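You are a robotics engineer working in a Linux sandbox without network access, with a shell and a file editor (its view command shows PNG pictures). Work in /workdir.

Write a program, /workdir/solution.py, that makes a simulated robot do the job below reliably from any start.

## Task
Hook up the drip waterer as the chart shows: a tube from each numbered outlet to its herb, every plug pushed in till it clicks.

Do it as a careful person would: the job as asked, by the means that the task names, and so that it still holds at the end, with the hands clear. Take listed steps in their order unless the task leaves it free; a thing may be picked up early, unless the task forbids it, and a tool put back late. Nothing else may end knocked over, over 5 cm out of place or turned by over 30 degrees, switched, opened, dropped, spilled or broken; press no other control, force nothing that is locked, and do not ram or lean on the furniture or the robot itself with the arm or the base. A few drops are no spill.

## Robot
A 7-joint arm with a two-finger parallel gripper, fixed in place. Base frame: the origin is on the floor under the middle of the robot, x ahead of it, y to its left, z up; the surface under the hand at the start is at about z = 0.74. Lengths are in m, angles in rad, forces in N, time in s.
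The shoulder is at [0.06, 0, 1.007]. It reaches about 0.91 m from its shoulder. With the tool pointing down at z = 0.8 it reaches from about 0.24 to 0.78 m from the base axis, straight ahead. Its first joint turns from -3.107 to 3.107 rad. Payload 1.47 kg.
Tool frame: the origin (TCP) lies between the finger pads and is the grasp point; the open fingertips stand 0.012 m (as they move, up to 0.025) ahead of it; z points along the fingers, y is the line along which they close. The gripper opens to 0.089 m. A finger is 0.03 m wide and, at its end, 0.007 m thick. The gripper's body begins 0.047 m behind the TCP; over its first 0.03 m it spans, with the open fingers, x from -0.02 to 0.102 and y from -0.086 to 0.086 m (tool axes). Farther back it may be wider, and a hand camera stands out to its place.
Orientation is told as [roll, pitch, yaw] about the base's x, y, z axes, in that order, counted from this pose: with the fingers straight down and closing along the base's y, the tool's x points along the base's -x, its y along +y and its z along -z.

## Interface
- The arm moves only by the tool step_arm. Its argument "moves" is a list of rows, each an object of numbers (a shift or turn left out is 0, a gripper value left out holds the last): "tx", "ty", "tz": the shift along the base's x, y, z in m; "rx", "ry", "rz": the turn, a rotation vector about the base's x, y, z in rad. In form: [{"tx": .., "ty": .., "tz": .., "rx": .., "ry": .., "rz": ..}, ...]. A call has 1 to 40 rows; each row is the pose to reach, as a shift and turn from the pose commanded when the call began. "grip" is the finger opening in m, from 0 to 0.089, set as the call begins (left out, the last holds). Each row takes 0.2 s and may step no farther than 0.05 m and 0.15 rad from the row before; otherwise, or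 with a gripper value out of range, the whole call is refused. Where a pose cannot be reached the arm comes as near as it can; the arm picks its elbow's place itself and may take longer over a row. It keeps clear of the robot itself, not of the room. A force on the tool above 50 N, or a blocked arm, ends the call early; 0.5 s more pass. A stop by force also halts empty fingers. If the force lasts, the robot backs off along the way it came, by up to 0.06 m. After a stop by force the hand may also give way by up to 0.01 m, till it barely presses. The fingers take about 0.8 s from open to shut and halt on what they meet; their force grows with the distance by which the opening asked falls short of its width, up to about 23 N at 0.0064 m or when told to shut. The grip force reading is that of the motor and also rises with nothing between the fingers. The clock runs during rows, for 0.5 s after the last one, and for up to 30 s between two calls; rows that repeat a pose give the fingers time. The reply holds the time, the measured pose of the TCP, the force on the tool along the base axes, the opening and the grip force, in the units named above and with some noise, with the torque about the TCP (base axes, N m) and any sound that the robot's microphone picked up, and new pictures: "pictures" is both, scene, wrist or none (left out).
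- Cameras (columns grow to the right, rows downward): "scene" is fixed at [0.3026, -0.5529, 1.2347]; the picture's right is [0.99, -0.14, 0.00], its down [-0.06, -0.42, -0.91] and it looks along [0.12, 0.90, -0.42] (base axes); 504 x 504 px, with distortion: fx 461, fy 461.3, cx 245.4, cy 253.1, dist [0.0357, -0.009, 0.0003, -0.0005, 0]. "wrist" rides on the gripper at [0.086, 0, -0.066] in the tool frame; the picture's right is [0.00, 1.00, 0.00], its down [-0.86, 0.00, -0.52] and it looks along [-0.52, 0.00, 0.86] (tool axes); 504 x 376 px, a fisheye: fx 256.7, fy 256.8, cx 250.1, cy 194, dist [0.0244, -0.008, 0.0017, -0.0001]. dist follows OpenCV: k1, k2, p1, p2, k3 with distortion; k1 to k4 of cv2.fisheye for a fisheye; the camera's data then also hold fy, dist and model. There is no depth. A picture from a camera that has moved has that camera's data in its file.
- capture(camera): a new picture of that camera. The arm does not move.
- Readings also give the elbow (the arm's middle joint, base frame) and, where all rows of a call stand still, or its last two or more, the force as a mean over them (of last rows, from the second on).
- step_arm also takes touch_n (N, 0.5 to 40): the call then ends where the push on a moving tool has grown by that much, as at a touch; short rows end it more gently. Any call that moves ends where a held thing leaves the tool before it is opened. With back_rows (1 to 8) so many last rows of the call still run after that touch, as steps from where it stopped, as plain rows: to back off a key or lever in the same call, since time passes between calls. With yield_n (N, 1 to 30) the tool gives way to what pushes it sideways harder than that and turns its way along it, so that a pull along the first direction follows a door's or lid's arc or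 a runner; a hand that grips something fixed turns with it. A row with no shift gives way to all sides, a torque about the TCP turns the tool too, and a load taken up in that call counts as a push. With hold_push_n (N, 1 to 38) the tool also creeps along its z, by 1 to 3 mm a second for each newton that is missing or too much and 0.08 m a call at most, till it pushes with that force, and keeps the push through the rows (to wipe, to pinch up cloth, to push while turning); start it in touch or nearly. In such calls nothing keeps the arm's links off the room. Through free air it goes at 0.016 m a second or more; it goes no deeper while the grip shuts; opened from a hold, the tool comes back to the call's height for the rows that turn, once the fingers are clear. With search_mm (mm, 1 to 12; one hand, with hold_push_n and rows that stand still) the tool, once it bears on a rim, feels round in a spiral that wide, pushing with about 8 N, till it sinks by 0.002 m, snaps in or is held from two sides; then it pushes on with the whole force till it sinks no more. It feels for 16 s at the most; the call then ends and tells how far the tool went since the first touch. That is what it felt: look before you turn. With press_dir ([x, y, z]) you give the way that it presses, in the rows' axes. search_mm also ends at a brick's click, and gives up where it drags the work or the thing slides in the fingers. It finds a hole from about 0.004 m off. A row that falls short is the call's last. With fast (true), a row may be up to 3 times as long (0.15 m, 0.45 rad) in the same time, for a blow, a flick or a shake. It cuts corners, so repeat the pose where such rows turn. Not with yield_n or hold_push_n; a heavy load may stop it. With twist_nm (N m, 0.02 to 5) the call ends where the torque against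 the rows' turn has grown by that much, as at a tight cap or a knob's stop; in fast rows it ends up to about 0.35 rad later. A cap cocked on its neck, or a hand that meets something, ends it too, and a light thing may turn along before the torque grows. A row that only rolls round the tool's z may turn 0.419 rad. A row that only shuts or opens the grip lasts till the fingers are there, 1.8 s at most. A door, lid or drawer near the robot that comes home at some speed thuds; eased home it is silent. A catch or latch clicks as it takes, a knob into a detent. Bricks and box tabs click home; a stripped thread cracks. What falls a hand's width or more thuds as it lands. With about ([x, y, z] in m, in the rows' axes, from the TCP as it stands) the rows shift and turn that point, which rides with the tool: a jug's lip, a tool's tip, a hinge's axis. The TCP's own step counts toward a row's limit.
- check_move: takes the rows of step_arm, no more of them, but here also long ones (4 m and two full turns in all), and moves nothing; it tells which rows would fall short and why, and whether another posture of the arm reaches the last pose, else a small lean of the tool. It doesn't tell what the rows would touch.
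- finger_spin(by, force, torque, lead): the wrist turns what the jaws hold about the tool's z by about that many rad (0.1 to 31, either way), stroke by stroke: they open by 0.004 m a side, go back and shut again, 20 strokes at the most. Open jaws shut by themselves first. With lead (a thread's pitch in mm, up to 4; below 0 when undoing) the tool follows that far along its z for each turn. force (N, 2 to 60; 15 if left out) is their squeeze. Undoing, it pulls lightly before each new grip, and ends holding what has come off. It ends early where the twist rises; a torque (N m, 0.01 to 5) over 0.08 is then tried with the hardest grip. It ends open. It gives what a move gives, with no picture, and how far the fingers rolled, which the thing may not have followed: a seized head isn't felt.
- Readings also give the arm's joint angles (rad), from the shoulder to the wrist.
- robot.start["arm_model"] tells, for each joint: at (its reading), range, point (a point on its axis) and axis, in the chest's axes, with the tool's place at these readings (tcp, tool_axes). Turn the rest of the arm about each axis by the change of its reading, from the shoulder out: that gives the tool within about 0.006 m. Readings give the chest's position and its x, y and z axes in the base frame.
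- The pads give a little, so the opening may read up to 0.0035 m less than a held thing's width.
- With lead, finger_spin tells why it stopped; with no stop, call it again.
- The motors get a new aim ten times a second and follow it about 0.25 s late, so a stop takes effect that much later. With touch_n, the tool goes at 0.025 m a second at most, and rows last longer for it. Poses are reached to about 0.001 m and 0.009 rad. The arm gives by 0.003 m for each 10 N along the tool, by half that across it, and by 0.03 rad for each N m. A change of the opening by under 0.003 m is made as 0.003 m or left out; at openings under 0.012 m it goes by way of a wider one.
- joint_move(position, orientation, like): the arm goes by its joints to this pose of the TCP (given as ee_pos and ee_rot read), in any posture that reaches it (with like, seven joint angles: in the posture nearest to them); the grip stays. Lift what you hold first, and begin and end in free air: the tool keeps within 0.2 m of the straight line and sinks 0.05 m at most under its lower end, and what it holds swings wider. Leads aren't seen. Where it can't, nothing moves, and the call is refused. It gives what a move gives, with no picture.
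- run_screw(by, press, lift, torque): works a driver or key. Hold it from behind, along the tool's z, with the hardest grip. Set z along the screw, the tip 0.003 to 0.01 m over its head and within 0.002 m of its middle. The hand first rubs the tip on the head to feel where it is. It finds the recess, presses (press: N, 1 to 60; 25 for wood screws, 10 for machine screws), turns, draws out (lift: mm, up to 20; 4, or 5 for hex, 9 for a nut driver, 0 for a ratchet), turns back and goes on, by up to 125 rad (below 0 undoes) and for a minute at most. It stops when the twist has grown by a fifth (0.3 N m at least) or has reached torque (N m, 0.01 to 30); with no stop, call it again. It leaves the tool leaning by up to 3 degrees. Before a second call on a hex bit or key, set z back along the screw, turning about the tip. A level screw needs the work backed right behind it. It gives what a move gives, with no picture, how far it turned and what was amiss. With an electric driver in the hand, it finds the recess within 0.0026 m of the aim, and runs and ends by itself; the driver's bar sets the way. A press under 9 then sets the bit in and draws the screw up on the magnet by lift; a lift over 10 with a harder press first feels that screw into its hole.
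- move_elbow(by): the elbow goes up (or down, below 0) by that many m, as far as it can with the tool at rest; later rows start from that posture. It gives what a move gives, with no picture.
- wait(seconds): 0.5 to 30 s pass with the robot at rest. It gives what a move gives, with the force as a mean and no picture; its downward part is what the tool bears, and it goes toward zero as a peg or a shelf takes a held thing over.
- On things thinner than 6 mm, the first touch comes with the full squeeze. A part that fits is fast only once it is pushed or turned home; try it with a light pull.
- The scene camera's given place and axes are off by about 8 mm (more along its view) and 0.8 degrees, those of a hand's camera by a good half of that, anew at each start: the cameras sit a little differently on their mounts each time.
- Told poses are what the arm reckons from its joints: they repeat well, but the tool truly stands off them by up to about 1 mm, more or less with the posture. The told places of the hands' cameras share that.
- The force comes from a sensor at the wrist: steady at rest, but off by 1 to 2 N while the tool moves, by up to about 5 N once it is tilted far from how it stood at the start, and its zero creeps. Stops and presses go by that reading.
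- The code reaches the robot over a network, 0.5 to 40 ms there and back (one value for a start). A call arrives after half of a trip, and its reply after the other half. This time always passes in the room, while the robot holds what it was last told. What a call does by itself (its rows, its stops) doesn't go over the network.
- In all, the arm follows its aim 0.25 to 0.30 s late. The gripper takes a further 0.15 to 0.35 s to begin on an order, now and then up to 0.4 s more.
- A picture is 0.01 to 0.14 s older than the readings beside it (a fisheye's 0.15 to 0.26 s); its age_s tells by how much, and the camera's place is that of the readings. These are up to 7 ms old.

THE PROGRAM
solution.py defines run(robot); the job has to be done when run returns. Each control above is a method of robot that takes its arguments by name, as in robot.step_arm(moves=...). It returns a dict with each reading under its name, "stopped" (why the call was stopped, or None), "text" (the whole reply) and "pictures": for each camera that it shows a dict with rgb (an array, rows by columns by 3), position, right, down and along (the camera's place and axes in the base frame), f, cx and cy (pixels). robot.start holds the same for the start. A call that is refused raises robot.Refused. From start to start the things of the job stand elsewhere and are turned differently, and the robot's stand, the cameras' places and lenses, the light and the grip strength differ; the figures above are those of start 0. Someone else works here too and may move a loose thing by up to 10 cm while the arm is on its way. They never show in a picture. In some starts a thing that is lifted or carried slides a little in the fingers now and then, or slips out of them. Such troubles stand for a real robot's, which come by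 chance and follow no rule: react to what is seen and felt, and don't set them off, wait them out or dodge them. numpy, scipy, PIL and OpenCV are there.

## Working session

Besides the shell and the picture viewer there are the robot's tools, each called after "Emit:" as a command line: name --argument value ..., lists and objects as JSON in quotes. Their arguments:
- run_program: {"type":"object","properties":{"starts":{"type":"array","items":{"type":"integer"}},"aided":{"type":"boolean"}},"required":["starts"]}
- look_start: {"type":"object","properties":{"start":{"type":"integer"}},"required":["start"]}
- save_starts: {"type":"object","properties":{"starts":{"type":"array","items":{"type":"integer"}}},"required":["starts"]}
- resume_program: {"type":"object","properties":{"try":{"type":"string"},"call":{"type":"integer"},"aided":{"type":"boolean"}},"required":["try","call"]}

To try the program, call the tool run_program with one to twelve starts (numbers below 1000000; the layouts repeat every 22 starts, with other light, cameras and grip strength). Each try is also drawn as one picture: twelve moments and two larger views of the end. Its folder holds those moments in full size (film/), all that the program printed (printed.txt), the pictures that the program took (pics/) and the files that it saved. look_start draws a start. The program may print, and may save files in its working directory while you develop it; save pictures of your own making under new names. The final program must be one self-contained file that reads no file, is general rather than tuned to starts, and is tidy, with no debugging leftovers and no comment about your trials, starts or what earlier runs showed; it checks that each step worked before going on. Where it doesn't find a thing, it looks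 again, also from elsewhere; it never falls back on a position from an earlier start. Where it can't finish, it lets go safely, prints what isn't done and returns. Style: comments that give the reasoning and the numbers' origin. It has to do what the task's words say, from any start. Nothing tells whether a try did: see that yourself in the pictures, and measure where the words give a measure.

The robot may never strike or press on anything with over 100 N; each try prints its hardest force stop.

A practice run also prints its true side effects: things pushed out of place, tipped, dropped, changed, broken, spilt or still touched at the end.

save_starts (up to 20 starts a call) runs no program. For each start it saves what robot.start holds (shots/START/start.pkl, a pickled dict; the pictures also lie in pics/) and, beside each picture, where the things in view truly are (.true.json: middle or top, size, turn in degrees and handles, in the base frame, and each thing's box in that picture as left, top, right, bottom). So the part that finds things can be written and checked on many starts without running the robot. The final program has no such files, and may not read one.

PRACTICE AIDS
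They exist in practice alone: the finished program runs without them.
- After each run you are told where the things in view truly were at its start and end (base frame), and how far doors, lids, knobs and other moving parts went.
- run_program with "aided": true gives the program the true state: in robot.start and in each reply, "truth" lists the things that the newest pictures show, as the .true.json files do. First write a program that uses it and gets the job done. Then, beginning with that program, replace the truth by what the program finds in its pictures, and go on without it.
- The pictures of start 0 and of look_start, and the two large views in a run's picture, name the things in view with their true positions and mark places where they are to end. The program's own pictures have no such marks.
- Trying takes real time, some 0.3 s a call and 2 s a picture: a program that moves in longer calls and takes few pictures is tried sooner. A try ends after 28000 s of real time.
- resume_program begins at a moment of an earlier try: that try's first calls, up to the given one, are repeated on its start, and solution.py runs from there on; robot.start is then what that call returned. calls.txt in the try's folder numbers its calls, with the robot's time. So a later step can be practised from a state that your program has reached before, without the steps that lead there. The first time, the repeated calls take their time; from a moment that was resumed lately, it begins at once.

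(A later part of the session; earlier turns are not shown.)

```bash
cd /workdir; sed -n 420,900p solution.py
```

```text
        self.handled = False    # the hand has moved it or its tube since it was seen
        self.way_known = False  # an earlier look already told its stem from its collar

    @property
    def axis(self):
        return ahead(self.heading) * np.cos(self.pitch) + UP * np.sin(self.pitch)

    @property
    def shoulder(self):
        return self.centre + self.axis * BODY / 2

    @property
    def rear(self):
        return self.centre - self.axis * (BODY / 2 + COLLAR)

    @property
    def margin(self):
        """By how much the next best mate fits worse."""
        return sorted(self.regret.values())[1]

    def reversed(self):
        return Plug(self.centre, wrap(self.heading + np.pi), -self.pitch)


def rod_cover(rays, eye, plug, first, last, radius, blur):
    """How much of each pixel a rod along the plug's axis covers; it runs from `first` to `last` on that axis."""
    axis, to_eye = plug.axis, eye - plug.centre
    cos = rays @ axis
    sin = np.sqrt(np.maximum(1 - cos * cos, 1e-3))
    beside = np.cross(axis, rays) @ to_eye / sin
    along = (to_eye @ axis - cos * (rays @ to_eye)) / (sin * sin)
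    end_face = np.sqrt(np.maximum(radius ** 2 - beside ** 2, 1e-8)) * np.abs(cos) / sin
    inside = ((last - first) / 2 + end_face - np.abs(along - (first + last) / 2)) * sin
    return (1 + np.tanh((radius - np.abs(beside)) / blur)) * (1 + np.tanh(inside / blur)) / 4


def patch_around(view, point, radius):
    """Rows and columns of the clear pixels within `radius` of a point, as seen from the camera."""
    size = radius * view.focal[0] / norm(point - view.pos)
    column, row = view.project(point)
    span = np.arange(-int(size) - 1, int(size) + 2)
    rows, columns = (a.ravel() for a in np.meshgrid(span + int(row), span + int(column)))
    near = ((np.hypot(columns - column, rows - row) < size) & (rows >= 0) & (columns >= 0)
            & (rows < view.seen.shape[0]) & (columns < view.seen.shape[1]))
    rows, columns = rows[near], columns[near]
    clear = view.seen[rows, columns] > 0.5
    return rows[clear], columns[clear], clear.sum() / (np.pi * size * size)


def fit_plug(views, guess, others=()):
    """Fits the plug's outline to the pictures; also returns how much of that outline is orange."""
    patches = []
    for view in views:
        rows, columns, share = patch_around(view, guess.centre, 0.028)
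        if share > 0.7 and norm(guess.centre - view.pos) < 0.62:
            rays = view.ray(np.c_[columns, rows])
            blur = 1.1 * norm(guess.centre - view.pos) / view.focal[0]
            free = np.ones(len(rays))
            for other in others:
                if norm(other.centre - guess.centre) < 0.05:
                    free *= 1 - rod_cover(rays, view.pos, other, -BODY / 2 - blur, BODY / 2 + blur, PLUG_R + blur, blur)
            orange = view.orange[rows, columns]
            full = max(np.percentile(orange, 92), 0.5)
            patches.append((view.pos, rays, blur, free, np.minimum(orange / full, 1), view.dark[rows, columns]))
    if not patches:
        return guess, 0.0

    def plug_at(x):
        return Plug(guess.centre + x[:3], wrap(guess.heading + x[3]), guess.pitch + x[4])

    def outlines(x):
        plug = plug_at(x)
        for eye, rays, blur, free, orange, dark in patches:
            body = rod_cover(rays, eye, plug, -half, half, PLUG_R + 0.0004, blur)
            near = 1 if (eye - guess.centre) @ guess.axis > 0 else -1
            ends = [rod_cover(rays, eye, plug, *sorted([s * half, s * (half + COLLAR)]), STEM_R, blur) for s in (near, -near)]
            yield body * (1 - ends[0]), np.maximum(ends[0], ends[1]) * (1 - body), free, orange, dark

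    def misfit(x):
        parts = [np.r_[(body - orange) * free, 0.7 * ends * (1 - dark) * free]
                 for body, ends, free, orange, dark in outlines(x)]
        # Where the pictures don't say otherwise, a plug keeps its height and lies level.
        return np.concatenate(parts + [[x[2] * 60, (guess.pitch + x[4]) * 6]])

    half = BODY / 2 + 0.0008    # the orange bleeds into its surroundings by about a pixel
    scale = np.array([0.003] * 3 + [0.15] * 2)
    x = (least_squares(lambda y: misfit((y - 1) * scale), np.ones(5), diff_step=0.01, max_nfev=12, ftol=2e-3).x - 1) * scale
    shares = [(body * orange * free).sum() / max((body * free).sum(), 1) for body, _, free, orange, _ in outlines(x)]
    return plug_at(x), float(np.median(shares))


def find_plugs(survey, barred=lambda point: False, known=(), most=10):
    """Loose plugs on and near the table: orange bars with a dark piece at each end."""
    views, span = survey.views, np.arange(-17, 18) * survey.STEP
    i, j = np.meshgrid(span, span, indexing='ij')
    turns, body_kernels, end_kernels = np.arange(12) * np.pi / 12, [], []
    for turn in turns:
        along, beside = np.abs(i * np.cos(turn) + j * np.sin(turn)), np.abs(j * np.cos(turn) - i * np.sin(turn))
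        body = (along < 0.012) & (beside < 0.006)
        flank = (along < 0.012) & (beside > 0.010) & (beside < 0.016)
        ends = (along > 0.015) & (along < 0.023) & (beside < 0.003)
        body_kernels.append((body / body.sum() - 0.5 * flank / flank.sum() - 0.5 * ends / ends.sum()).ravel())
        end_kernels.append(0.3 * (ends / ends.sum()).ravel())
    candidates = []
    for lift in (0, -0.022, 0.022, 0.047, 0.075, 0.105):
        z = TABLE + PLUG_R + lift
        (orange, count), (dark, _) = survey.level('orange', z), survey.level('dark', z)
        orange = np.minimum(orange, 1)
        spots = np.argwhere(((cv2.blur(orange, (7, 7)) > 0.4) & (count > 1.2))[17:-17, 17:-17])
        windows = [np.lib.stride_tricks.sliding_window_view(m, i.shape)[tuple(spots.T)].reshape(len(spots), i.size)
                   for m in (orange, dark)]
        scores = windows[0] @ np.array(body_kernels).T + windows[1] @ np.array(end_kernels).T
        best = np.zeros(orange.shape)
        best[tuple(spots.T)] = scores.max(1)
        for k in np.nonzero((scores.max(1) > 0.35) & (best == ndimage.maximum_filter(best, 7))[tuple(spots.T)])[0]:
            guess = Plug(survey.point(spots[k] + 17, z), survey.frame.heading + turns[scores[k].argmax()])
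            candidates.append((scores[k].max() + 0.1 * (lift == 0), guess))
    plugs = []
    for _, guess in sorted(candidates, key=lambda c: -c[0])[:80]:
        taken = list(known) + plugs
        if len(plugs) < most and not barred(guess.centre) and unexplained_orange(views, guess, taken) > 0.35:
            plug, share = fit_plug(views, guess, taken)
            if share > 0.55 and not barred(plug.centre) and all(norm(plug.centre - p.centre) > 0.011 for p in taken):
                plugs.append(plug)
    return plugs


def unexplained_orange(views, guess, plugs):
    """Orange along a guessed plug that the plugs already found don't account for."""
    points = guess.centre + np.linspace(-0.01, 0.01, 5)[:, None] * guess.axis
    shares = []
    for view in views:
        if view.sample(view.seen, points).min() > 0.5:
            rays = (points - view.pos) / norm(points - view.pos)[:, None]
            orange = np.minimum(view.sample(view.orange, points), 1)
            for plug in plugs:
                orange = orange * (1 - rod_cover(rays, view.pos, plug, -0.015, 0.015, 0.0095, 0.001))
            shares.append(orange.mean())
    return np.median(shares) if shares else 0.0


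def fingertip_corners(view, side):
    half = view.opening / 2
    return view.project_tool([[x, side * y, 0.012] for x in (-0.015, 0.015) for y in (half, half + 0.007)])


def fingertip_extents(views):
    """How far the open fingers reach in the picture: up, inward and between. They alone are dark in every view."""
    bright = cv2.resize(np.percentile([v.light for v in views], 85, axis=0), None, fx=4, fy=4,
                        interpolation=cv2.INTER_CUBIC)
    extents = []
    for side in (-1, 1):
        corners = fingertip_corners(views[0], side)
        (left, top), (right, bottom) = ((corners.min(0) - 25) * 4).astype(int), ((corners.max(0) + 12) * 4).astype(int)
        window = bright[top:bottom, left:right]
        labels, _ = ndimage.label(window < (np.percentile(window, 5) + np.percentile(window, 70)) / 2)
        rows, columns = np.nonzero(labels == 1 + np.argmax(np.bincount(labels.ravel())[1:]))
        pixels = (np.c_[columns + left, rows + top] + 0.5) / 4 - 0.5
        ways = np.array([[0.0, -1.0], [-side, 0.0], [-side * 0.94, -0.34]])
        extents.append((side, ways, (pixels @ ways.T).max(0)))
    return extents


def calibrate(views, plugs, mount):
    """The camera's true place on the hand: the one at which all views agree about where the plugs are."""
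    lone = [p for p in plugs if all(q is p or norm(q.centre - p.centre) > 0.035 for q in plugs)]
    centres = np.array([p.centre for p in lone])
    sightings = []
    for view in views:
        for k, centre in enumerate(centres):
            rows, columns, share = patch_around(view, centre, 0.026)
            way = centre - view.pos
            if share > 0.9 and -way[2] > 0.62 * norm(way):
                orange = view.orange[rows, columns]
                weight = np.clip(orange / max(np.percentile(orange, 92), 0.5) - 0.25, 0, 0.5)
                if weight.sum() > 0.05 * len(rows):
                    sightings.append((view, k, np.c_[columns, rows].T @ weight / weight.sum()))
    extents = fingertip_extents(views)

    def misfit(x):
        points = x[6:].reshape(-1, 3)
        for view in views:
            view.remount(x[:6])
        errors = [(view.project(points[k]) - pixel) / 0.4 for view, k, pixel in sightings]
        errors += [((fingertip_corners(views[0], side) @ ways.T).max(0) - extent) / 0.5
                   for side, ways, extent in extents]
        # The mount is told to about 0.5 degrees and 5 mm; most plugs lie flat on the table.
        return np.concatenate(errors + [x[:3] / (0.5 * DEG), x[3:6] / 0.005, (points[:, 2] - TABLE - PLUG_R) / 0.0005])

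    x = least_squares(misfit, np.r_[mount, centres.ravel()], loss='soft_l1', x_scale=0.001, max_nfev=30).x
    for view in views:
        view.remount(x[:6])
    return x[:6]


# ---------------------------------------------------------------- the waterer and the herb boxes

class Socket:
    def __init__(self, box, offset, name):
        self.box, self.offset, self.name = box, offset, name
        self.plugged = False    # a plug has clicked home in it, and is still seen there

    @property
    def mouth(self):
        return self.box.frame.to_base([0, self.offset, SOCKET_Z])

    @property
    def heading(self):
        return self.box.frame.heading

    def seated_plug(self):
        plug = Plug(self.mouth - ahead(self.heading) * BODY / 2, self.heading)
        plug.socket = self
        return plug


class Box:
    """A row of sockets on a body. The frame lies in the middle of the mouths and faces into them."""

    def __init__(self, name, count, spacing, width, depth, front, height):
        self.name, self.width, self.depth, self.top = name, width, depth, TABLE + height
        self.front_depth, self.front_top = front[0], TABLE + front[1]       # the low part before the tank or plants
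        # From left to right, which is how the waterer's outlets are numbered.
        self.sockets = [Socket(self, ((count - 1) / 2 - k) * spacing, f'outlet {k + 1}') for k in range(count)]
        self.offsets = np.array([socket.offset for socket in self.sockets])
        self.frame = None

    def blocks(self):
        """Lowest and highest corner of the blocks that make up the box, in its own frame."""
        half, floor = self.width / 2, SOCKET_Z - CUBE / 2
        return ([([CUBE, -half, TABLE], [self.depth, half, self.front_top]),
                 ([self.front_depth, -half, TABLE], [self.depth, half, self.top])]
                + [([-0.045 * s.plugged, s.offset - CUBE / 2, floor], [CUBE, s.offset + CUBE / 2, floor + CUBE])
                   for s in self.sockets])

    def distance(self, points, from_above=False):
        """To the box and the plugs in it; `from_above` counts the room under an overhang as taken."""
        local, gaps = self.frame.to_local(points), []
        for low, high in self.blocks():
            low = at_height(low, TABLE - 1) if from_above else low
            gaps.append(norm(np.maximum(np.maximum(low - local, local - high), 0)))
        return np.min(gaps, axis=0)


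class TableEnds:
    """A wall or a sill may stand right beside the table, so the hand keeps 0.04 inside both its ends."""

    def __init__(self, survey, table):
        columns = np.flatnonzero(table.sum(0) * survey.STEP > 0.1)[[0, -1]]
        self.frame, (self.right, self.left) = survey.frame, survey.CORNER[1] + columns * survey.STEP

    def distance(self, points, from_above=False):
        v = self.frame.to_local(points)[..., 1]
        return np.minimum(v - self.right, self.left - v) - 0.04


def make_boxes():
    return [Box('waterer', 5, 0.04, 0.21, 0.184, (0.05, 0.090), 0.140),
            Box('long herb box', 3, 0.11, 0.34, 0.154, (0.07, 0.102), 0.165),
            Box('short herb box', 2, 0.12, 0.245, 0.154, (0.07, 0.102), 0.165)]


def cube_contrast(views, frame, offsets, shifts):
    """Brightness step across the outline of the black socket cubes, for each shift (u, v, turn) of the frame."""
    along = np.array([-0.006, -0.003, 0.0, 0.003, 0.006])
    total, count = np.zeros(len(shifts)), 0
    cos, sin = np.cos(shifts[:, 2:]), np.sin(shifts[:, 2:])
    for view in views:
        eye = frame.to_local(view.pos)
        gap = max(0.0007, 1.3 * (eye[2] - SOCKET_Z) / view.focal[0])
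        pairs = []
        for v, normal in itertools.product(offsets, np.array([[-1.0, 0, 0], [0, 1, 0], [0, -1, 0]])):
            edge = np.array([CUBE / 2, v, SOCKET_Z]) + normal * CUBE / 2
            if norm((eye - edge)[:2]) < 1.1 * (eye[2] - SOCKET_Z):
                # A face that is turned toward the camera ends at its lower edge.
                edge = edge + UP * CUBE / 2 * (-1 if (eye - edge) @ normal > 0 else 1)
                points = edge + along[:, None] * np.cross(normal, UP)
                pairs += list(np.stack([points - normal * gap, points + normal * gap], 1))
        if pairs:
            u, v, z = np.reshape(pairs, (-1, 3)).T
            points = frame.to_base(np.stack([u * cos - v * sin + shifts[:, :1], u * sin + v * cos + shifts[:, 1:2],
                                             z + 0 * cos], -1))
            light, seen = np.moveaxis(view.sample(np.dstack([view.tone, view.seen]), points), -1, 0)
            clear = seen.reshape(len(shifts), -1, 2).mean((0, 2)) > 0.9
            total += (light[:, 1::2] - light[:, ::2]) @ clear
            count += clear.sum()
    return total / max(count, 1)


def settle_frame(views, frame, offsets, reach, turn):
    """Shifts and turns a box's frame until its cubes' outline fits; returns it with the contrast found."""
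    for _ in range(3):
        steps = np.linspace(-1, 1, 9)
        shifts = np.array(list(itertools.product(steps * reach, steps * reach, steps * turn if turn else [0.0])))
        contrast = cube_contrast(views, frame, offsets, shifts)
        best = np.argmax(contrast - 1e-3 * norm(shifts / [reach, reach, turn or 1]))
        frame = Frame(frame.to_base([*shifts[best, :2], 0]), frame.heading + shifts[best, 2])
        reach, turn = reach / 3, turn / 3
    return frame, contrast[best]


def find_boxes(views, frame, boxes):
    """Places each box by its row of black cubes, within 40 degrees of `frame`; False if one isn't to be seen."""
    step, turns = 0.002, np.arange(-40, 41, 2) * DEG
    us, vs = np.arange(-200, 201) * step, np.arange(-380, 381) * step
    points = frame.grid(us, vs, SOCKET_Z + CUBE / 2)
    # At the height of the cubes' tops, only what stands that high is dark in every view.
    light = np.full(points.shape[:2], -1, np.float32)
    for view in views:
        tone, seen = np.moveaxis(view.sample(np.dstack([cv2.GaussianBlur(view.tone, (0, 0), 0.5), view.seen]), points), -1, 0)
        light = np.where(seen > 0.9, np.maximum(light, np.minimum(tone, 0.8)), light)
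    light[light < 0] = 0.4
    spots = {box: [] for box in boxes}
    for turn in turns:
        turned = cv2.warpAffine(light, cv2.getRotationMatrix2D((380, 200), turn / DEG, 1), light.shape[::-1],
                                flags=cv2.INTER_LINEAR | cv2.WARP_INVERSE_MAP, borderValue=0.4)
        inside, flank, front = (cv2.blur(turned, size) for size in ((7, 7), (3, 5), (7, 3)))
        around = np.min([np.roll(flank, (-1, 8), (0, 1)), np.roll(flank, (-1, -8), (0, 1)), np.roll(front, 8, 0)], axis=0)
        cubes = ndimage.maximum_filter(np.clip(around - inside - np.maximum(inside - 0.3, 0), -0.1, 0.4), 2)
        for box in boxes:
            row = np.array([np.roll(cubes, -int(round(offset / step)), 1) for offset in box.offsets])
            score = row.mean(0) + row.min(0)
            peaks = np.argwhere((score > 0.12) & (score == cv2.dilate(score, np.ones((5, 5)))))
            spots[box] += [(score[i, j], turn, us[i], vs[j]) for i, j in peaks]
    found = []
    for box in boxes:
        tried = []
        for score, turn, u, v in sorted(spots[box], reverse=True)[:3000]:
            guess = Frame(Frame(frame.origin, frame.heading + turn).to_base([u - CUBE / 2, v, 0]), frame.heading + turn)
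            centres = guess.to_base([[CUBE / 2, v, SOCKET_Z] for v in box.offsets])
            if (all(other.distance(centres).min() > 0.012 for other in found)
                    and all(norm(guess.origin - f.origin) > 0.015 for f, _ in tried)):
                settled, contrast = settle_frame(views, guess, box.offsets, 0.006, 4 * DEG)
                tried.append((settled, contrast + score))
            if len(tried) == 3:
                break
        settled, quality = max(tried, key=lambda t: t[1], default=(None, 0))
        if quality < 0.4:
            return False
        box.frame = settled
        found.append(box)
    return True


# ---------------------------------------------------------------- tubes

class Tracer:
    """Follows tubes through a block of space in which each cell tells how far the views agree on 'dark line'."""
    LAYER = 0.004
    LAYERS = range(-24, 26)     # above the table, and below it for loops that hang over its edge
    STEPS = 70
    STRIDE = TUBE_LENGTH / STEPS
    FLOOR = TABLE + TUBE_R

    def __init__(self, survey, boxes):
        self.survey = survey
        self.cost = np.empty((len(self.LAYERS),) + survey.SHAPE, np.uint8)
        cells = survey.point(np.moveaxis(np.indices(survey.SHAPE), 0, -1), 0.0)
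        solid = np.zeros(survey.SHAPE, bool)
        for box in boxes:
            u, v, _ = np.moveaxis(box.frame.to_local(cells), -1, 0)
            solid |= (u > CUBE - 0.002) & (u < box.depth) & (np.abs(v) < box.width / 2)
        beyond = ~survey.on_table() & (survey.frame.to_local(cells)[..., 0] < -0.15)
        self.floor = self.FLOOR + beyond * self.LAYERS[0] * self.LAYER
        for cost, k in zip(self.cost, self.LAYERS):
            doubt, count = survey.level('no_tube', self.FLOOR + k * self.LAYER)
            # Where no view can tell, a tube is neither likely nor ruled out.
            cost[:] = 255 * np.where(solid, 1, np.sqrt((doubt * count + 0.3 * 0.3) / (count + 0.3)))

    def cost_at(self, points):
        cell = self.survey.cell(points)
        layer = (points[..., 2] - self.FLOOR) / self.LAYER - self.LAYERS[0]
        return ndimage.map_coordinates(self.cost, [layer, cell[..., 0], cell[..., 1]], float, order=1, mode='nearest') / 255

    def floor_at(self, points):
        return ndimage.map_coordinates(self.floor, self.survey.cell(points).T, order=0, mode='nearest')

    def discount(self, tube):
        """A tube that is accounted for is no proof of another."""
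        points = np.concatenate([tube[:-1] + share * np.diff(tube, axis=0) for share in (0, 1 / 3, 2 / 3)])
        layers = np.rint((points[:, 2] - self.FLOOR) / self.LAYER - self.LAYERS[0]).astype(int)
        for k, (i, j) in zip(layers, self.survey.cell(points).astype(int)):
            near = self.cost[max(k - 4, 0):k + 5, i - 3:i + 5, j - 3:j + 5]
            np.maximum(near, 150, out=near)

    def follow(self, start, targets):
        """Beam search from a plug's rear: cost and path of one tube's length to each target, and last to anywhere."""
        stride = self.STRIDE
        turns, tilts = (a.ravel() * DEG for a in np.meshgrid([0, 6, -6, 13, -13, 22, -22], [0, 9, -9]))
        bending = 1.0 * (turns / (22 * DEG)) ** 2 + 0.12 * (tilts / (9 * DEG)) ** 2
        ends = np.array([plug.rear for plug in targets + [start]])
        ends[:, 2] = np.maximum(ends[:, 2], self.floor_at(ends))
        pos = ends[-1:]
        yaw, pitch, cost = np.array([start.heading + np.pi]), np.array([-start.pitch]), np.zeros(1)
        history, arrivals = [(pos, None)], {}
        for step in range(1, self.STEPS + 6):
            parent = np.repeat(np.arange(len(pos)), len(turns))
            yaw, pitch = (yaw[:, None] + turns).ravel(), (pitch[:, None] + tilts).ravel()
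            way = np.c_[np.cos(yaw) * np.cos(pitch), np.sin(yaw) * np.cos(pitch), np.sin(pitch)]
            new = pos[parent] + stride * way
            sunk = np.maximum(self.floor_at(new) - new[:, 2], 0)
            pitch[sunk > 0] = 0.0
            new[:, 2] += sunk
            doubt = (self.cost_at(new) + self.cost_at((new + pos[parent]) / 2)) / 2
            cost = (cost[parent] + np.tile(bending, len(pos)) + doubt + 2 * doubt ** 2 + 2 * np.abs(new[:, 2] - self.FLOOR)
                    + 99 * (sunk > stride))
            # Of paths that reach the same spot in the same direction only the cheapest goes on, and of those
            # in one neighbourhood only a few dozen, which leaves room for a tube that shows badly for a while.
            order = np.argsort(cost)
            order = order[cost[order] < cost.min() + 40]
            key = np.round(np.c_[new[order] / [0.0035, 0.0035, 0.008], yaw[order] / 0.25]).astype(np.int64)
            order = order[np.sort(np.unique(key @ [10 ** 9, 10 ** 6, 10 ** 3, 1], return_index=True)[1])]
            region = np.round(new[order, :2] / 0.03).astype(np.int64) @ [1000, 1]
            by_region = np.argsort(region, kind='stable')
            rank = np.arange(len(order)) - np.searchsorted(region[by_region], region[by_region])
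            keep = order[np.sort(by_region[rank < 40])[:900]]
            pos, yaw, pitch, cost = new[keep], yaw[keep], pitch[keep], cost[keep]
            history.append((pos, parent[keep]))
            # A path that goes down over the table's edge needs no more proof: what hangs there shows poorly.
            total = np.where(pos[:, 2] < TABLE - 0.03, cost * self.STEPS / step - 15, cost if step == self.STEPS else np.inf)
            if step <= self.STEPS and total.min() < arrivals.get(len(targets), (np.inf,))[0]:
                arrivals[len(targets)] = (total.min(), step, total.argmin())
            if step >= self.STEPS - 6:
                for k, target in enumerate(targets):
                    gap = ends[k] - pos
                    left = gap @ ahead(target.heading)
                    total = (cost * self.STEPS / step + (gap @ left_of(target.heading) / 0.002) ** 2 + (gap[:, 2] / 0.006) ** 2
                             + (wrap(yaw - target.heading) / 0.35) ** 2 + 99 * (np.abs(left) > 0.6 * stride)
                             + ((step * stride + left - TUBE_LENGTH) / 0.007) ** 2)
                    best = total.argmin()
                    if total[best] < arrivals.get(k, (np.inf,))[0]:
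                        arrivals[k] = (total[best], step, best)
        results = []
        for k in range(len(targets) + 1):
            total, step, index = arrivals[k]
            path = []
            for points, parent in history[step::-1]:
                path.append(points[index])
                index = None if parent is None else parent[index]
            path.reverse()
            while k == len(targets) and len(path) <= self.STEPS:
                path.append(path[-1] + stride * (0.2 * ahead(bearing(path[-1] - path[-2])) - 0.98 * UP))
            results.append((total, np.array(path)))
        return results


def pairings(items):
    if not items:
        yield []
    for k in range(1, len(items)):
        for rest in pairings(items[1:k] + items[k + 1:]):
            yield [(items[0], items[k])] + rest


def link_plugs(tracer, plugs, bias):
    """Pairs the plugs up by their tubes and turns each the right way round. `bias[a, b]` adds to a pair's cost."""
    lost = 110      # a tube that is there costs 25 to 60; beyond this a trace says no more than 'not found'
    ends = []
    for k, plug in enumerate(plugs):
        options = [] if plug.hidden else [plug] if plug.socket else [plug, plug.reversed()]
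        # The tube's end is the one where the dark goes on beyond the length of a stem.
        doubts = [tracer.cost_at(p.rear - np.array([0.008, 0.012, 0.016])[:, None] * p.axis).mean()
                  - 0.2 * (p is plug and plug.way_known) for p in options]
        ends += [(k, p, 40 * (doubt - min(doubts))) for p, doubt in zip(options, doubts) if doubt < min(doubts) + 0.3]
    found = [tracer.follow(end, [p for _, p, _ in ends]) for _, end, _ in ends]
    links = {pair: [(99 * lost,)] for pair in itertools.combinations(range(len(plugs)), 2)}
    for a, (k, end, doubt) in enumerate(ends):
        for b, (m, other, other_doubt) in enumerate(ends):
            if k < m:
                (there, path), (back, back_path) = found[a][b], found[b][a]
                cost, path = min(there, back) + min(abs(there - back), 8) / 2, path if there <= back else back_path[::-1]
                paths = (path, path[::-1]) if cost < lost else (found[a][-1][1], found[b][-1][1])
                # However badly it shows, a tube can't span more than its length.
                cost = min(cost, lost) + lost * (norm(end.rear - other.rear) > TUBE_LENGTH + 0.02)
                links[k, m].append((cost + doubt + other_doubt, end, other, *paths))
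        cost, path = found[a][-1]
        for m in range(k + 1, len(plugs)):
            if plugs[m].hidden:
                links[k, m].append((min(cost + 20, lost) + doubt, end, plugs[m], path, path[::-1]))
    links = {pair: min(options, key=lambda option: option[0]) for pair, options in links.items()}
    ranked = sorted((sum(links[pair][0] + bias[pair] for pair in pairing), pairing)
```

```bash
cd /workdir; sed -n 900,1425p solution.py
```

```text
    ranked = sorted((sum(links[pair][0] + bias[pair] for pair in pairing), pairing)
                    for pairing in pairings(list(range(len(plugs)))))
    for total, pairing in ranked[::-1]:
        for a, b in pairing:
            plugs[a].regret[plugs[b]] = plugs[b].regret[plugs[a]] = total - ranked[0][0]
    for a, b in ranked[0][1]:
        cost, first, second, path, back_path = links[a, b]
        for plug, end, mate, points in ((plugs[a], first, plugs[b], path), (plugs[b], second, plugs[a], back_path)):
            plug.centre, plug.heading, plug.pitch, plug.mate, plug.tube = end.centre, end.heading, end.pitch, mate, points
    for plug in plugs:
        if not (plug.hidden or plug.mate.hidden):
            tracer.discount(plug.tube)
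    for plug in plugs:
        if plug.hidden:
            path = tracer.follow(plug.mate, [])[0][1]
            plug.tube, plug.mate.tube = path[::-1], path
            plug.centre = path[-1] + (path[-1] - path[-2]) * (COLLAR + BODY / 2) / tracer.STRIDE
            plug.heading = bearing(path[-1] - path[-3])


# ---------------------------------------------------------------- the chart and the labels

def hue_of(colour, white):
    """Colour against the white beside it, without its brightness."""
    shares = np.asarray(colour) / white
    return shares / shares.sum()


def chart_colours(view, row):
    """The swatch that each of the chart's lines ends in, from the first line down; None if it can't be read."""
    # The picture is straightened onto a plane about where the chart leans, 0.33 behind the sockets.
    up, left = np.meshgrid(np.arange(0.25, -0.25, -0.00125), np.arange(0.4, -0.4, -0.00125), indexing='ij')
    rgb = view.sample(view.rgb, row.to_base(np.stack([0.33 + 0.45 * up, left, TABLE + 0.2 + 0.9 * up], -1)))
    rgb = cv2.GaussianBlur(rgb, (0, 0), 1.0)
    paper = cv2.blur(cv2.morphologyEx(rgb, cv2.MORPH_CLOSE, disc(41)), (9, 9)) + 1
    shares = rgb / paper
    coloured = (np.ptp(shares, axis=-1) > 0.2 * shares.max(-1)) & (np.ptp(paper, axis=-1) < 0.3 * paper.max(-1))
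    labels, _ = ndimage.label(ndimage.binary_opening(coloured, np.ones((3, 3))))
    places, hues = [], []
    for k, window in enumerate(ndimage.find_objects(labels)):
        spot = labels[window] == k + 1
        if 14 < spot.shape[0] < 50 and 7 < spot.shape[1] < spot.shape[0] and spot.mean() > 0.6:
            places.append(np.array([(w.start + w.stop) / 2 for w in window]))
            hues.append(hue_of(np.median(shares[window][ndimage.binary_erosion(spot)], axis=0), 1.0))
    # The lines are numbered 1 to 5 from the top: an evenly spaced column of five upright, unlike swatches.
    for first, last in itertools.permutations(places, 2):
        way = (last - first) / 4
        if 20 < way[0] < 70 and abs(way[1]) < 0.4 * way[0]:
            gaps = norm(first + np.arange(5)[:, None, None] * way - np.array(places))
            column = np.array(hues)[gaps.argmin(1)]
            if gaps.min(1).max() < 0.22 * way[0] and np.ptp(column, axis=0).max() > 0.15:
                return column
    return None


def tag_colour(views, socket):
    """The colour tag at the left end of the white label, 0.07 by 0.022, that sits above a herb's socket."""
    up, left = np.meshgrid(np.arange(55, 5, -1) * 0.001, np.arange(55, -55, -1) * 0.001, indexing='ij')
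    points = socket.box.frame.to_base(np.stack([np.full_like(up, CUBE), left + socket.offset, up + SOCKET_Z], -1))
    readings = []
    for view in views:
        way = points[25, 20] - view.pos
        facing = way @ ahead(socket.heading) / norm(way) ** 2
        if facing > 0.4 and view.sample(view.seen, points[10:40, 5:95]).min() > 0.5:
            rgb = view.sample(view.rgb, points)
            white = cv2.blur(cv2.dilate(rgb.min(-1), np.ones((1, 3))), (69, 21))[15:36, 51:72]
            row, column = np.add(np.unravel_index(white.argmax(), white.shape), (15, 51))
            paper = np.percentile(rgb[row - 9:row + 10, column - 30:column + 30], 85, axis=(0, 1))
            tag = np.median(rgb[row - 6:row + 7, column - 43:column - 36], axis=(0, 1))
            readings.append((facing, hue_of(tag, paper)))
    return max(readings, key=lambda r: r[0])[1] if readings else None


def match_herbs(swatches, tags):
    """For each line of the chart the index of its herb; None unless every tag is clearly nearest to one swatch."""
    if swatches is None or any(tag is None for tag in tags):
        return None
    gaps = norm(swatches[:, None] - np.array(tags))
    ranked = sorted((gaps[range(5), order].sum(), order) for order in itertools.permutations(range(5)))
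    clear = ranked[1][0] - ranked[0][0] > 0.05 and gaps[range(5), ranked[0][1]].max() < 0.15
    return ranked[0][1] if clear else None


# ---------------------------------------------------------------- grasps

TIP = 0.025             # how far the nearly shut fingertips stand ahead of the TCP
PAD = 0.015             # half a finger's width
FINGER = 0.007          # its thickness
PLUG_GAP = 0.021        # the opening with which the fingers come down round a plug
TUBE_GAP = 0.014        # and round a tube
TWIST = 0.16            # how far a plug is twisted to and fro as it goes in


def hand_points(opening):
    """Points over the fingers, their links, the palm and the camera, in the tool frame."""
    half = opening / 2
    blocks = [((-PAD, PAD), (half, half + FINGER), (-0.014, TIP)), ((-0.011, 0.011), (half, half + 0.012), (-0.014, 0.01)),
              ((-0.035, 0.035), (0.0, 0.049), (-0.12, -0.047)), ((0.072, 0.105), (0.0, 0.022), (-0.095, -0.055))]
    for t in np.linspace(0, 1, 5):
        y, z = half + 0.012 + t * (0.048 - half), -0.014 - t * 0.026
        blocks.append(((-0.008, 0.008), (y, y), (z, z)))
    points = np.concatenate([list(itertools.product(*[np.linspace(a, b, int((b - a) / 0.015) + 2) for a, b in block]))
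                             for block in blocks])
    return np.r_[points, points * [1, -1, 1]]


HAND = hand_points(PLUG_GAP)
OPEN_HAND = hand_points(WIDE_OPEN)


def clearance(points, obstacles):
    return np.min([obstacle.distance(points, from_above=True) for obstacle in obstacles], axis=0)


def room_for(hand, pose, obstacles):
    return clearance(pose.pos + hand @ pose.axes.T, obstacles).min()


def strain(pose):
    """0 for an easy pose, 1 or more for one that the arm can't take."""
    stretch = pose.stretch()    # the arm's own limits are 0.11 and 0.65
    return max(0.0, (stretch - 0.55) / 0.08, (0.24 - stretch) / 0.1, (abs(pose.wrist_turn()) - 2.4) / 0.4)


def awkwardness(pose, obstacles):
    """Cost of bringing the hand down to a pose, infinite if it would touch an obstacle or is out of reach."""
    if strain(pose) >= 1:
        return np.inf
    room = room_for(HAND, pose, obstacles)
    return np.inf if room < 0.003 else strain(pose) ** 2 + max(0.0, 1 - room / 0.01)


def lowest_tip(axes):
    """Height of the fingertips' lowest corner over the TCP."""
    return min(np.array([x, y * (PLUG_GAP / 2 + FINGER), TIP]) @ axes[2] for x in (-PAD, PAD) for y in (-1, 1))


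def pinch_pose(point, heading, lean, roll, tip_z):
    """The pads' lowest corner is `tip_z` high, and the middle of their ends is over the line through `point`."""
    pose = Pose(point, heading, lean, roll)
    up = attitude(heading, 0.0, roll) @ [0, 0, -1]
    return pose.shifted(up * (tip_z - point[2] - lowest_tip(pose.axes)) / up[2] - ahead(heading) * TIP * np.sin(lean))


def lies_flat(plug):
    """Pictures tell a plug's height to about 0.004 and its pitch to about 9 degrees."""
    return TABLE - 0.001 < plug.centre[2] < TABLE + PLUG_R + 0.004 and abs(plug.pitch) < 10 * DEG


def in_the_air(plug):
    """Held up by its tube or by a socket, clear of what lies on the table."""
    return plug.centre[2] > TABLE + 0.025


def dangles(plug):
    """Hanging from the table's edge, lower than the fingers reach."""
    return plug.centre[2] < TABLE - 0.045


def grasp_pose(plug, lean):
    """The grasp for a socket: camera ahead, the hand leaning back by `lean` against the plug. None if the table is in the way.

    The pads' rear corner reaches below the plug's axis as far as the table lets it. In a grip 0.002 shallower
    than that, the plug rolls out under the push.
    """
    axis, down = np.array([np.cos(lean), 0, np.sin(lean)]), np.array([-np.sin(lean), 0, np.cos(lean)])
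    # The plug may slide back by 0.003 under the push, and the pads must not reach the cube before it is home.
    # The more they lean, the higher their front corner passes.
    shoulder = axis * (axis @ [PAD, 0, TIP] + 0.007 - 0.006 * lean) + down * (down @ [-PAD, 0, TIP] - 0.009)
    pose = Pose(plug.shoulder, plug.heading, lean + plug.pitch)
    pose = pose.shifted(-pose.axes @ shoulder)
    sunk = TABLE - pose.pos[2] - lowest_tip(pose.axes)
    return pose.shifted(-pose.axes @ down * max(sunk, 0)) if sunk < 0.003 else None


class Hold:
    """Where a plug sits between the pads: its shoulder in the tool frame, and the lean at which it is level."""

    def __init__(self, pose, plug):
        self.shoulder = (plug.shoulder - pose.pos) @ pose.axes * [1, 0, 1]
        self.lean = pose.lean - plug.pitch
        self.gripped_at = self.shoulder
        self.roll = pose.roll       # of the hand about the plug's axis, at the socket

    @property
    def axis(self):
        return np.array([np.cos(self.lean), 0, np.sin(self.lean)])

    @property
    def slip(self):
        """How far the plug stands out farther than it was meant to."""
        return (self.shoulder - self.gripped_at) @ self.axis

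    def sits_well(self):
        """Farther back, the pads would meet the cube before the plug is home; farther out, they hold too little of it."""
        return -0.0035 < self.slip < 0.007

    def pose_for(self, shoulder, heading, roll=0.0):
        pose = Pose(shoulder, heading, self.lean, roll)
        return pose.shifted(-pose.axes @ self.shoulder)

    def fit(self, view, lean):
        """The contrast across the outline of a plug held at that lean, and the shift with which it shows best."""
        axis, aside = np.array([np.cos(lean), 0, np.sin(lean)]), np.array([0.0, 1.0, 0.0])
        eye = (view.pos - view.tool_pos) @ view.tool_axes
        points, outward = [], []
        for along, radius, offsets in ((STEM, 0.002, (0, 0.0006, 0.0012)), (0, PLUG_R, (0.0043, 0.005, 0.0057, 0.0064))):
            # The ends of stem and body are seen from ahead, so each shows up to its lower edge.
            centre = self.shoulder + along * axis
            lower = np.cross(axis, aside) * np.tanh(50 * (eye - centre) @ axis / norm(eye - centre))
            points += [centre + y * aside + np.sqrt(radius ** 2 - y * y) * lower for y in np.r_[offsets, np.negative(offsets)]]
            outward += [axis] * (2 * len(offsets))
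        for along, side in itertools.product((0.0045, 0.0065, 0.0085), (-aside, aside)):
            points.append(self.shoulder + along * axis + STEM_R * side)
            outward.append(side)
        shifts = (np.arange(-0.012, 0.012, 0.0002)[:, None, None] * self.axis
                  + np.arange(-0.002, 0.0021, 0.0002)[:, None] * aside).reshape(-1, 1, 3)
        # Against the wood, black and shaded orange are dark in the lowest colour channel; lit orange lacks green.
        rgb = cv2.GaussianBlur((view.rgb / view.wood).astype(np.float32), (0, 0), 0.7)
        image = np.dstack([rgb.min(-1), 1.5 * (rgb[..., 1] - rgb[..., 0])])
        inside, outside = (view.sample(image, view.tool_pos + (points + shifts + gap * np.array(outward)) @ view.tool_axes.T)
                           for gap in (-0.0006, 0.0006))
        contrast = np.clip((outside - inside).max(-1), 0, 1).mean(1)
        best = np.argmax(contrast - 4 * norm(shifts[:, 0]))
        return contrast[best], shifts[best, 0]

    def match(self, view):
        """Shifts the plug to where it shows between the fingers; False if it doesn't."""
        contrast, shift = self.fit(view, self.lean)
        if contrast > 0.13:
            self.shoulder = self.shoulder + shift
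        return contrast > 0.13

    def level(self, view):
        """A plug whose rear lay on a tube sits nose down, and would bind in the hole. True if the hand has to lean more."""
        dips = np.arange(-6, 21, 2) * DEG
        fits = [self.fit(view, self.lean + dip) for dip in dips]
        best = np.argmax([contrast for contrast, _ in fits] - 0.06 * np.abs(dips))
        if dips[best] < 3 * DEG or fits[best][0] < 0.45:      # the picture tells it to about 2 degrees
            return False
        self.lean, self.shoulder = self.lean + dips[best], self.shoulder + fits[best][1]
        return True

    def lower(self, drop, axes):
        """The plug turned out lower in the hand by `drop`. It moves along the line of sight, which pictures leave open."""
        sight = (self.shoulder - CAMERA_IN_TOOL) * [1, 0, 1]
        self.shoulder = self.shoulder - sight * drop / (axes @ sight)[2]


def insertion_roll(hold, socket, obstacles):
    """The roll about the plug's axis that suits a socket best, with room to twist either way, and its cost."""
    options = []
    for roll in np.array([0, 12, -12, 24, -24, 36, -36]) * DEG:
        # The pads end close to the cube by design, so the hand is tried a little short of home.
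        poses = [hold.pose_for(socket.mouth - ahead(socket.heading) * 0.002, socket.heading, roll + twist)
                 for twist in (-TWIST, TWIST)]
        options.append((max(awkwardness(pose, obstacles) for pose in poses) + 0.6 * abs(roll), roll))
        if options[-1][0] < 0.7 and roll == 0:
            break
    return min(options, key=lambda option: option[0])


def suitable_leans(socket, obstacles):
    """The leans with which the hand fits in front of a socket, and their costs. The less lean, the more of a plug the pads hold."""
    options = []
    for lean in np.array([10, 14, 20, 26, 32, 39]) * DEG:
        weakness = 6 * max(lean - 13 * DEG, 0)
        if weakness < min(options, default=(np.inf,))[0] + 0.5:
            plug = socket.seated_plug()
            options.append((weakness + insertion_roll(Hold(grasp_pose(plug, lean), plug), socket, obstacles)[0], lean))
    return [(cost, lean) for cost, lean in options if cost < min(options)[0] + 0.5]


def plan_plug_grasp(plug, socket, obstacles):
    """The pose in which to grip a plug, as it lies, for a socket; None if there is none."""
    if lies_flat(plug):
        plug = Plug(at_height(plug.centre, TABLE + PLUG_R), plug.heading)
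    poses = [(cost, grasp_pose(plug, lean)) for cost, lean in suitable_leans(socket, obstacles)]
    options = [(cost + awkwardness(pose, obstacles), pose) for cost, pose in poses if pose and abs(plug.pitch) < 40 * DEG]
    return min((option for option in options if option[0] < np.inf), key=lambda option: option[0], default=(0, None))[1]


def top_pose(plug, along, heading, lean, roll):
    """The pads end 0.0018 under the plug's axis, `along` ahead of its middle, and so just over a tube on the table."""
    point = plug.centre + along * ahead(plug.heading) + ahead(heading) * 0.012 * (lean > 0)     # leaning, their rear corner grips
    return pinch_pose(point, heading, lean, roll, plug.centre[2] - 0.0018 - (PLUG_GAP / 2 + FINGER) * abs(np.sin(roll)))


def easiest(poses, obstacles):
    """Cost and pose of the best of some grasps that only serve to move something."""
    return min(((awkwardness(p, obstacles) + p.lean + 2 * abs(p.roll) + 0.05 * abs(p.wrist_turn()), p) for p in poses),
               key=lambda option: option[0])


class Clutter:
    """Everything on the table but one plug and the first `own` metres of its tube, as seen from above."""

    def __init__(self, plugs, plug, own):
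        points = []
        for other in plugs:
            if other is not plug:
                outline = [other.centre + other.axis * s + left_of(other.heading) * t
                           for s in (-0.01, -0.003, 0.003, 0.01) for t in (-0.005, 0.005)]
                points.append(np.array(outline + [other.centre + other.axis * s for s in (-0.018, 0.016, 0.021)]))
            # Each plug answers for its half of the tube, where the trace from it is surest.
            tube = other.tube[:Tracer.STEPS // 2 + 3]
            along = np.r_[np.arange(len(tube)), np.arange(len(tube) - 1) + 0.5] * Tracer.STRIDE
            from_plug = along if other is plug else TUBE_LENGTH - along if other is plug.mate else along + own
            points.append(np.concatenate([tube, (tube[1:] + tube[:-1]) / 2])[from_plug >= own])
        self.points = np.concatenate(points)
        self.tree = cKDTree(self.points[:, :2])

    def overlaid(self, plug, along):
        """True if fingers that come down round the top of a plug, `along` ahead of its middle, would land on something."""
        u, v, z = np.abs(Frame(plug.centre + along * ahead(plug.heading), plug.heading).to_local(self.points)).T
        across = (v < PLUG_R) & (plug.centre[2] < TABLE + PLUG_R + 0.003)
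        raised = (v < PLUG_GAP / 2 + FINGER + TUBE_R) & (z > plug.centre[2] + 0.005)
        return bool(((u < PAD + TUBE_R) & (across | raised)).any())

    def room(self, centres, headings, spots=(-0.019, -0.01, -0.001, 0.009)):
        """Free width on either side of a plug lying there, or of a piece of tube."""
        ways = np.stack([np.cos(headings), np.sin(headings)], -1)
        points = np.asarray(centres)[..., None, :2] + np.array(spots)[:, None] * ways[..., None, :]
        return self.tree.query(points)[0].min(-1) - TUBE_R


def free_width(view, plug):
    """How far to either side of a plug the bare table reaches, in a picture taken from straight above it."""
    along, aside = np.arange(-0.025, 0.02, 0.001), np.arange(-0.03, 0.0301, 0.0005)
    points = Frame(plug.centre, plug.heading).grid(along, aside, plug.centre[2] - 0.002)
    taken = np.maximum(view.sample(view.rubber, points), view.sample(view.orange, points)) > 0.5
    taken &= np.abs(aside) > PLUG_GAP / 2       # nearer in lie the plug itself and its deep shadow
    return np.abs(aside)[ndimage.binary_opening(taken, np.ones((3, 3))).any(0)].min(initial=0.03)


def lies_reversed(view, plug):
    """True if, seen from close above, the tube leaves the end that was taken for the stem and not the other."""
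    def runs_on(end):
        fans = [end.rear - np.arange(0.006, 0.026, 0.002)[:, None] * ahead(end.heading + turn) for turn in np.linspace(-0.5, 0.5, 11)]
        return view.sample(view.rubber, np.array(fans)).mean(1).max()
    return runs_on(plug.reversed()) > runs_on(plug) + 0.5


# ---------------------------------------------------------------- what is where

class Setback(Exception):
    """A step didn't work out: the hand has to let go, and the bench has to be looked over again."""


class Bench:
    # Camera places (u, v) in the row's frame. They are staggered, so that no tube runs along all baselines.
    SWEEP = [(0.0, 0.28), (-0.14, 0.22), (-0.22, 0.03), (0.03, -0.05), (-0.12, -0.25), (0.02, -0.38)]
    SECOND_LOOK = [(-0.16, -0.45), (-0.30, -0.20), (-0.07, 0.08), (-0.30, 0.25), (-0.10, 0.45)]

    def __init__(self, arm):
        self.arm, self.mount, self.boxes = arm, np.zeros(6), make_boxes()
        self.row = None         # frame at the middle outlet, facing the row of boxes
        self.partner = {}       # the socket at the other end of each socket's tube, by the chart
        self.plugs = []
        self.tried = []         # where plugs lay when the hand went for them
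        self.survey = self.to_edge = None
        self.obstacles = self.boxes

    def view(self):
        if 'wrist' not in self.arm.reply['pictures']:
            self.arm.shift([0, 0, 0], rest=1, pictures='wrist')
        return View(self.arm.reply, self.mount)

    def look(self, camera, heading, lean, least=0.26):
        """A picture with open fingers from as near to a place of the camera as the arm gets with ease."""
        pose = Pose(camera, heading, lean)
        pose = pose.shifted(-pose.axes @ CAMERA_IN_TOOL).within_reach(least, 0.61)
        while pose.pos[2] < FREE_Z and room_for(OPEN_HAND, pose, self.boxes) < 0.025:
            pose = pose.shifted(0.01 * UP).within_reach(least, 0.61)
        if not self.arm.travel(pose, rest=2, grip=WIDE_OPEN, pictures='wrist'):
            self.arm.unwind(stuck=True)
            if not self.arm.travel(pose, rest=2, grip=WIDE_OPEN, pictures='wrist'):
                self.arm.shift([0, 0, 0], rest=2, pictures='wrist')
        self.arm.unloaded = self.arm.force
        return self.view()

    def sweep(self, spots, z=1.10):
        """Pictures from several places, each tilted so that the sockets stay inside its upper edge."""
        self.arm.unwind()
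        places = [self.row.to_base([u, v, z]) for u, v in spots]
        order = range(len(spots))[::1 if norm(places[0] - self.arm.pos) < norm(places[-1] - self.arm.pos) else -1]
        return [self.look(places[k], self.row.heading, np.arctan2(0.09 - spots[k][0], z - 0.81) - 10 * DEG) for k in order]

    def find_row(self):
        """The tubes lie in front of the boxes and along them, which tells where to look for those."""
        frame, here = tube_bundle(self.view()), bearing(self.arm.pos - SHOULDER)
        for swing in (0, -0.8, 0.8, -1.6, 1.6, -2.2):
            if frame is None:
                heading = np.clip(here + swing, -2.2, 2.2)
                frame = tube_bundle(self.look(at_height(SHOULDER + 0.45 * ahead(heading), 1.2), heading, 12 * DEG))
            if frame is not None:
                views = [self.look(frame.to_base([0.12, 0, 1.2]), frame.heading, 12 * DEG)]
                frame = tube_bundle(views[0]) or frame
                self.row = Frame(frame.to_base([0.14, 0, 0]), frame.heading)
                if self.place_boxes(views + self.sweep([(0, -0.2), (0, 0.2)], 1.17), views):
                    ends = sorted((s.mouth for s in self.sockets), key=lambda p: p @ left_of(self.row.heading))
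                    self.row = Frame(self.boxes[0].frame.origin, bearing(ends[-1] - ends[0]) - np.pi / 2)
                    return views
                frame = None
        raise Setback('the waterer and the herb boxes were not found')

    def place_boxes(self, views, kept=None):
        for spots in ([], [(0.02, -0.3), (0.04, 0.0), (0.02, 0.3)], [(0.09, 0.25), (0.1, -0.02), (0.09, -0.3)]):
            views = views + (self.sweep(spots, 1.15) if spots else [])
            if find_boxes(views, self.row, self.boxes):
                if kept is not None:
                    kept[:] = views
                return True
        return False

    @property
    def sockets(self):
        return [socket for box in self.boxes for socket in box.sockets]

    def study(self):
        """The first look round: the boxes, the camera's own place, the tubes and the chart."""
        high = self.find_row()
        views = self.sweep(self.SWEEP)
        for _ in range(2):
            plugs = find_plugs(Survey(views, self.row), self.inside_a_box)
            if len(plugs) >= 5:
                self.mount = calibrate(high + views, plugs, self.mount)
        self.take_stock(views)
        self.read_chart(views)

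    def read_chart(self, views):
        outlets, herbs = self.sockets[:5], self.sockets[5:]
        for v, z, lean in ((0.0, 1.27, 58), (-0.12, 1.25, 62), (0.12, 1.22, 62), (-0.25, 1.27, 58)):
            for herb in herbs:
                if tag_colour(views, herb) is None or v:
                    # With the hand turned sideways the wide picture takes in the label, also close to the base.
                    camera = herb.box.frame.to_base([-0.14, herb.offset + v / 4, 1.04])
                    side = np.sign((camera - SHOULDER) @ left_of(herb.heading)) or 1
                    views = views + [self.look(camera, herb.heading + side * np.pi / 2, 12 * DEG)]
            swatches = chart_colours(self.look(self.row.to_base([0, v, z]), self.row.heading, lean * DEG), self.row)
            order = match_herbs(swatches, [tag_colour(views, herb) for herb in herbs])
            if order:
                for outlet, k in zip(outlets, order):
                    herbs[k].name = f'the herb of {outlet.name}'
                    self.partner.update({outlet: herbs[k], herbs[k]: outlet})
                return
        raise Setback('the chart could not be matched with the labels')

    def inside_a_box(self, point):
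        """The labels' red and orange tags are no plugs."""
        return min(box.distance(at_height(point, max(point[2], TABLE))) for box in self.boxes) < 0.004

    def take_stock(self, views=None):
        """Finds the boxes, all ten plugs and the tubes between them anew."""
        if not views:
            self.arm.wait(3)        # a tube that was let go goes on sliding for a moment
            views = self.sweep(self.SWEEP)
        if not self.place_boxes(views):
            raise Setback('the boxes were not found again')
        for more in ([], self.SECOND_LOOK):
            views, self.survey = views + (self.sweep(more, 1.05) if more else []), None
            self.survey = Survey(views, self.row)
            for socket in self.sockets:
                socket.plugged = socket.plugged and unexplained_orange(views, socket.seated_plug(), []) > 0.25
            plugs = [socket.seated_plug() for socket in self.sockets if socket.plugged]
            plugs += find_plugs(self.survey, self.inside_a_box, plugs, 10 - len(plugs))
            if len(plugs) < (7 if more else 10):
                continue
            while len(plugs) < 10:
                plugs.append(Plug(self.row.origin, 0.0))
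                plugs[-1].hidden = True
            link_plugs(Tracer(self.survey, self.boxes), plugs, self.recognise(plugs))
            if more or min(plug.margin for plug in plugs) > 25:
                break
        else:
            raise Setback(f'only {len(plugs)} of the ten plugs were found')
        self.plugs = plugs
        for plug in plugs:
            plug.troubles = sum(norm(place - plug.centre) < (0.08 if plug.hidden else 0.015) for place in self.tried)
        self.outline_table()
        for plug in plugs:
            self.rest_on_table(plug, views)

    def outline_table(self):
        table = self.survey.on_table()
        self.to_edge = ndimage.distance_transform_edt(table) * self.survey.STEP
        self.obstacles = self.boxes + [TableEnds(self.survey, table)]

    def rest_on_table(self, plug, views):
        """Seen from one side only, or partly covered, a plug may seem to have sunk into the table along the line of sight."""
        sunk, sight = TABLE + PLUG_R - plug.centre[2], min((view.pos - plug.centre for view in views), key=norm)
        if 0.004 < sunk < 0.022 and not plug.hidden and self.edge_distance(plug.centre) > 0.02:
            plug.centre = plug.centre + sight * sunk / sight[2]

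    def recognise(self, plugs):
        """What the last look says against each pair of plugs being one tube's, given that most things stay put."""
        def move_cost(old, new):
            way = norm(old.centre - new.centre)
            if old.socket or new.socket:
                return 0 if old.socket is new.socket else 200
            if old.hidden or new.hidden:
                return 40
            return 60 * way if old.handled else min(40 * min(way / 0.008, 1) ** 2 + 300 * way, 100)

        def least(costs):
            return costs[linear_sum_assignment(costs)].sum()

        if not self.plugs:
            return np.zeros((10, 10))
        costs = np.array([[move_cost(old, new) for new in plugs] for old in self.plugs], float)
        same = np.array([[costs[i, k] + least(np.delete(np.delete(costs, i, 0), k, 1)) for k in range(10)]
                         for i in range(10)]) - least(costs)
        for old, k in zip(self.plugs, linear_sum_assignment(costs)[1]):
            plug = plugs[k]
            if not old.hidden and norm(old.centre - plug.centre) < 0.012 and abs(np.sin(old.heading - plug.heading)) < 0.4:
                if np.cos(old.heading - plug.heading) < 0:
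                    plug.heading, plug.pitch = wrap(plug.heading + np.pi), -plug.pitch
                plug.way_known = True
        regrets = np.array([[min(old.regret.get(mate, np.inf), 200) if old is not mate else np.inf for mate in self.plugs]
                            for old in self.plugs])
        # A wrong pairing changes two pairs at least, so each of them carries half.
        return (same[:, None, :, None] + same[None, :, None, :] + regrets[:, :, None, None]).min((0, 1)) / 2

    def edge_distance(self, points):
        return ndimage.map_coordinates(self.to_edge, np.moveaxis(self.survey.cell(np.atleast_2d(points)), -1, 0), order=1)
```

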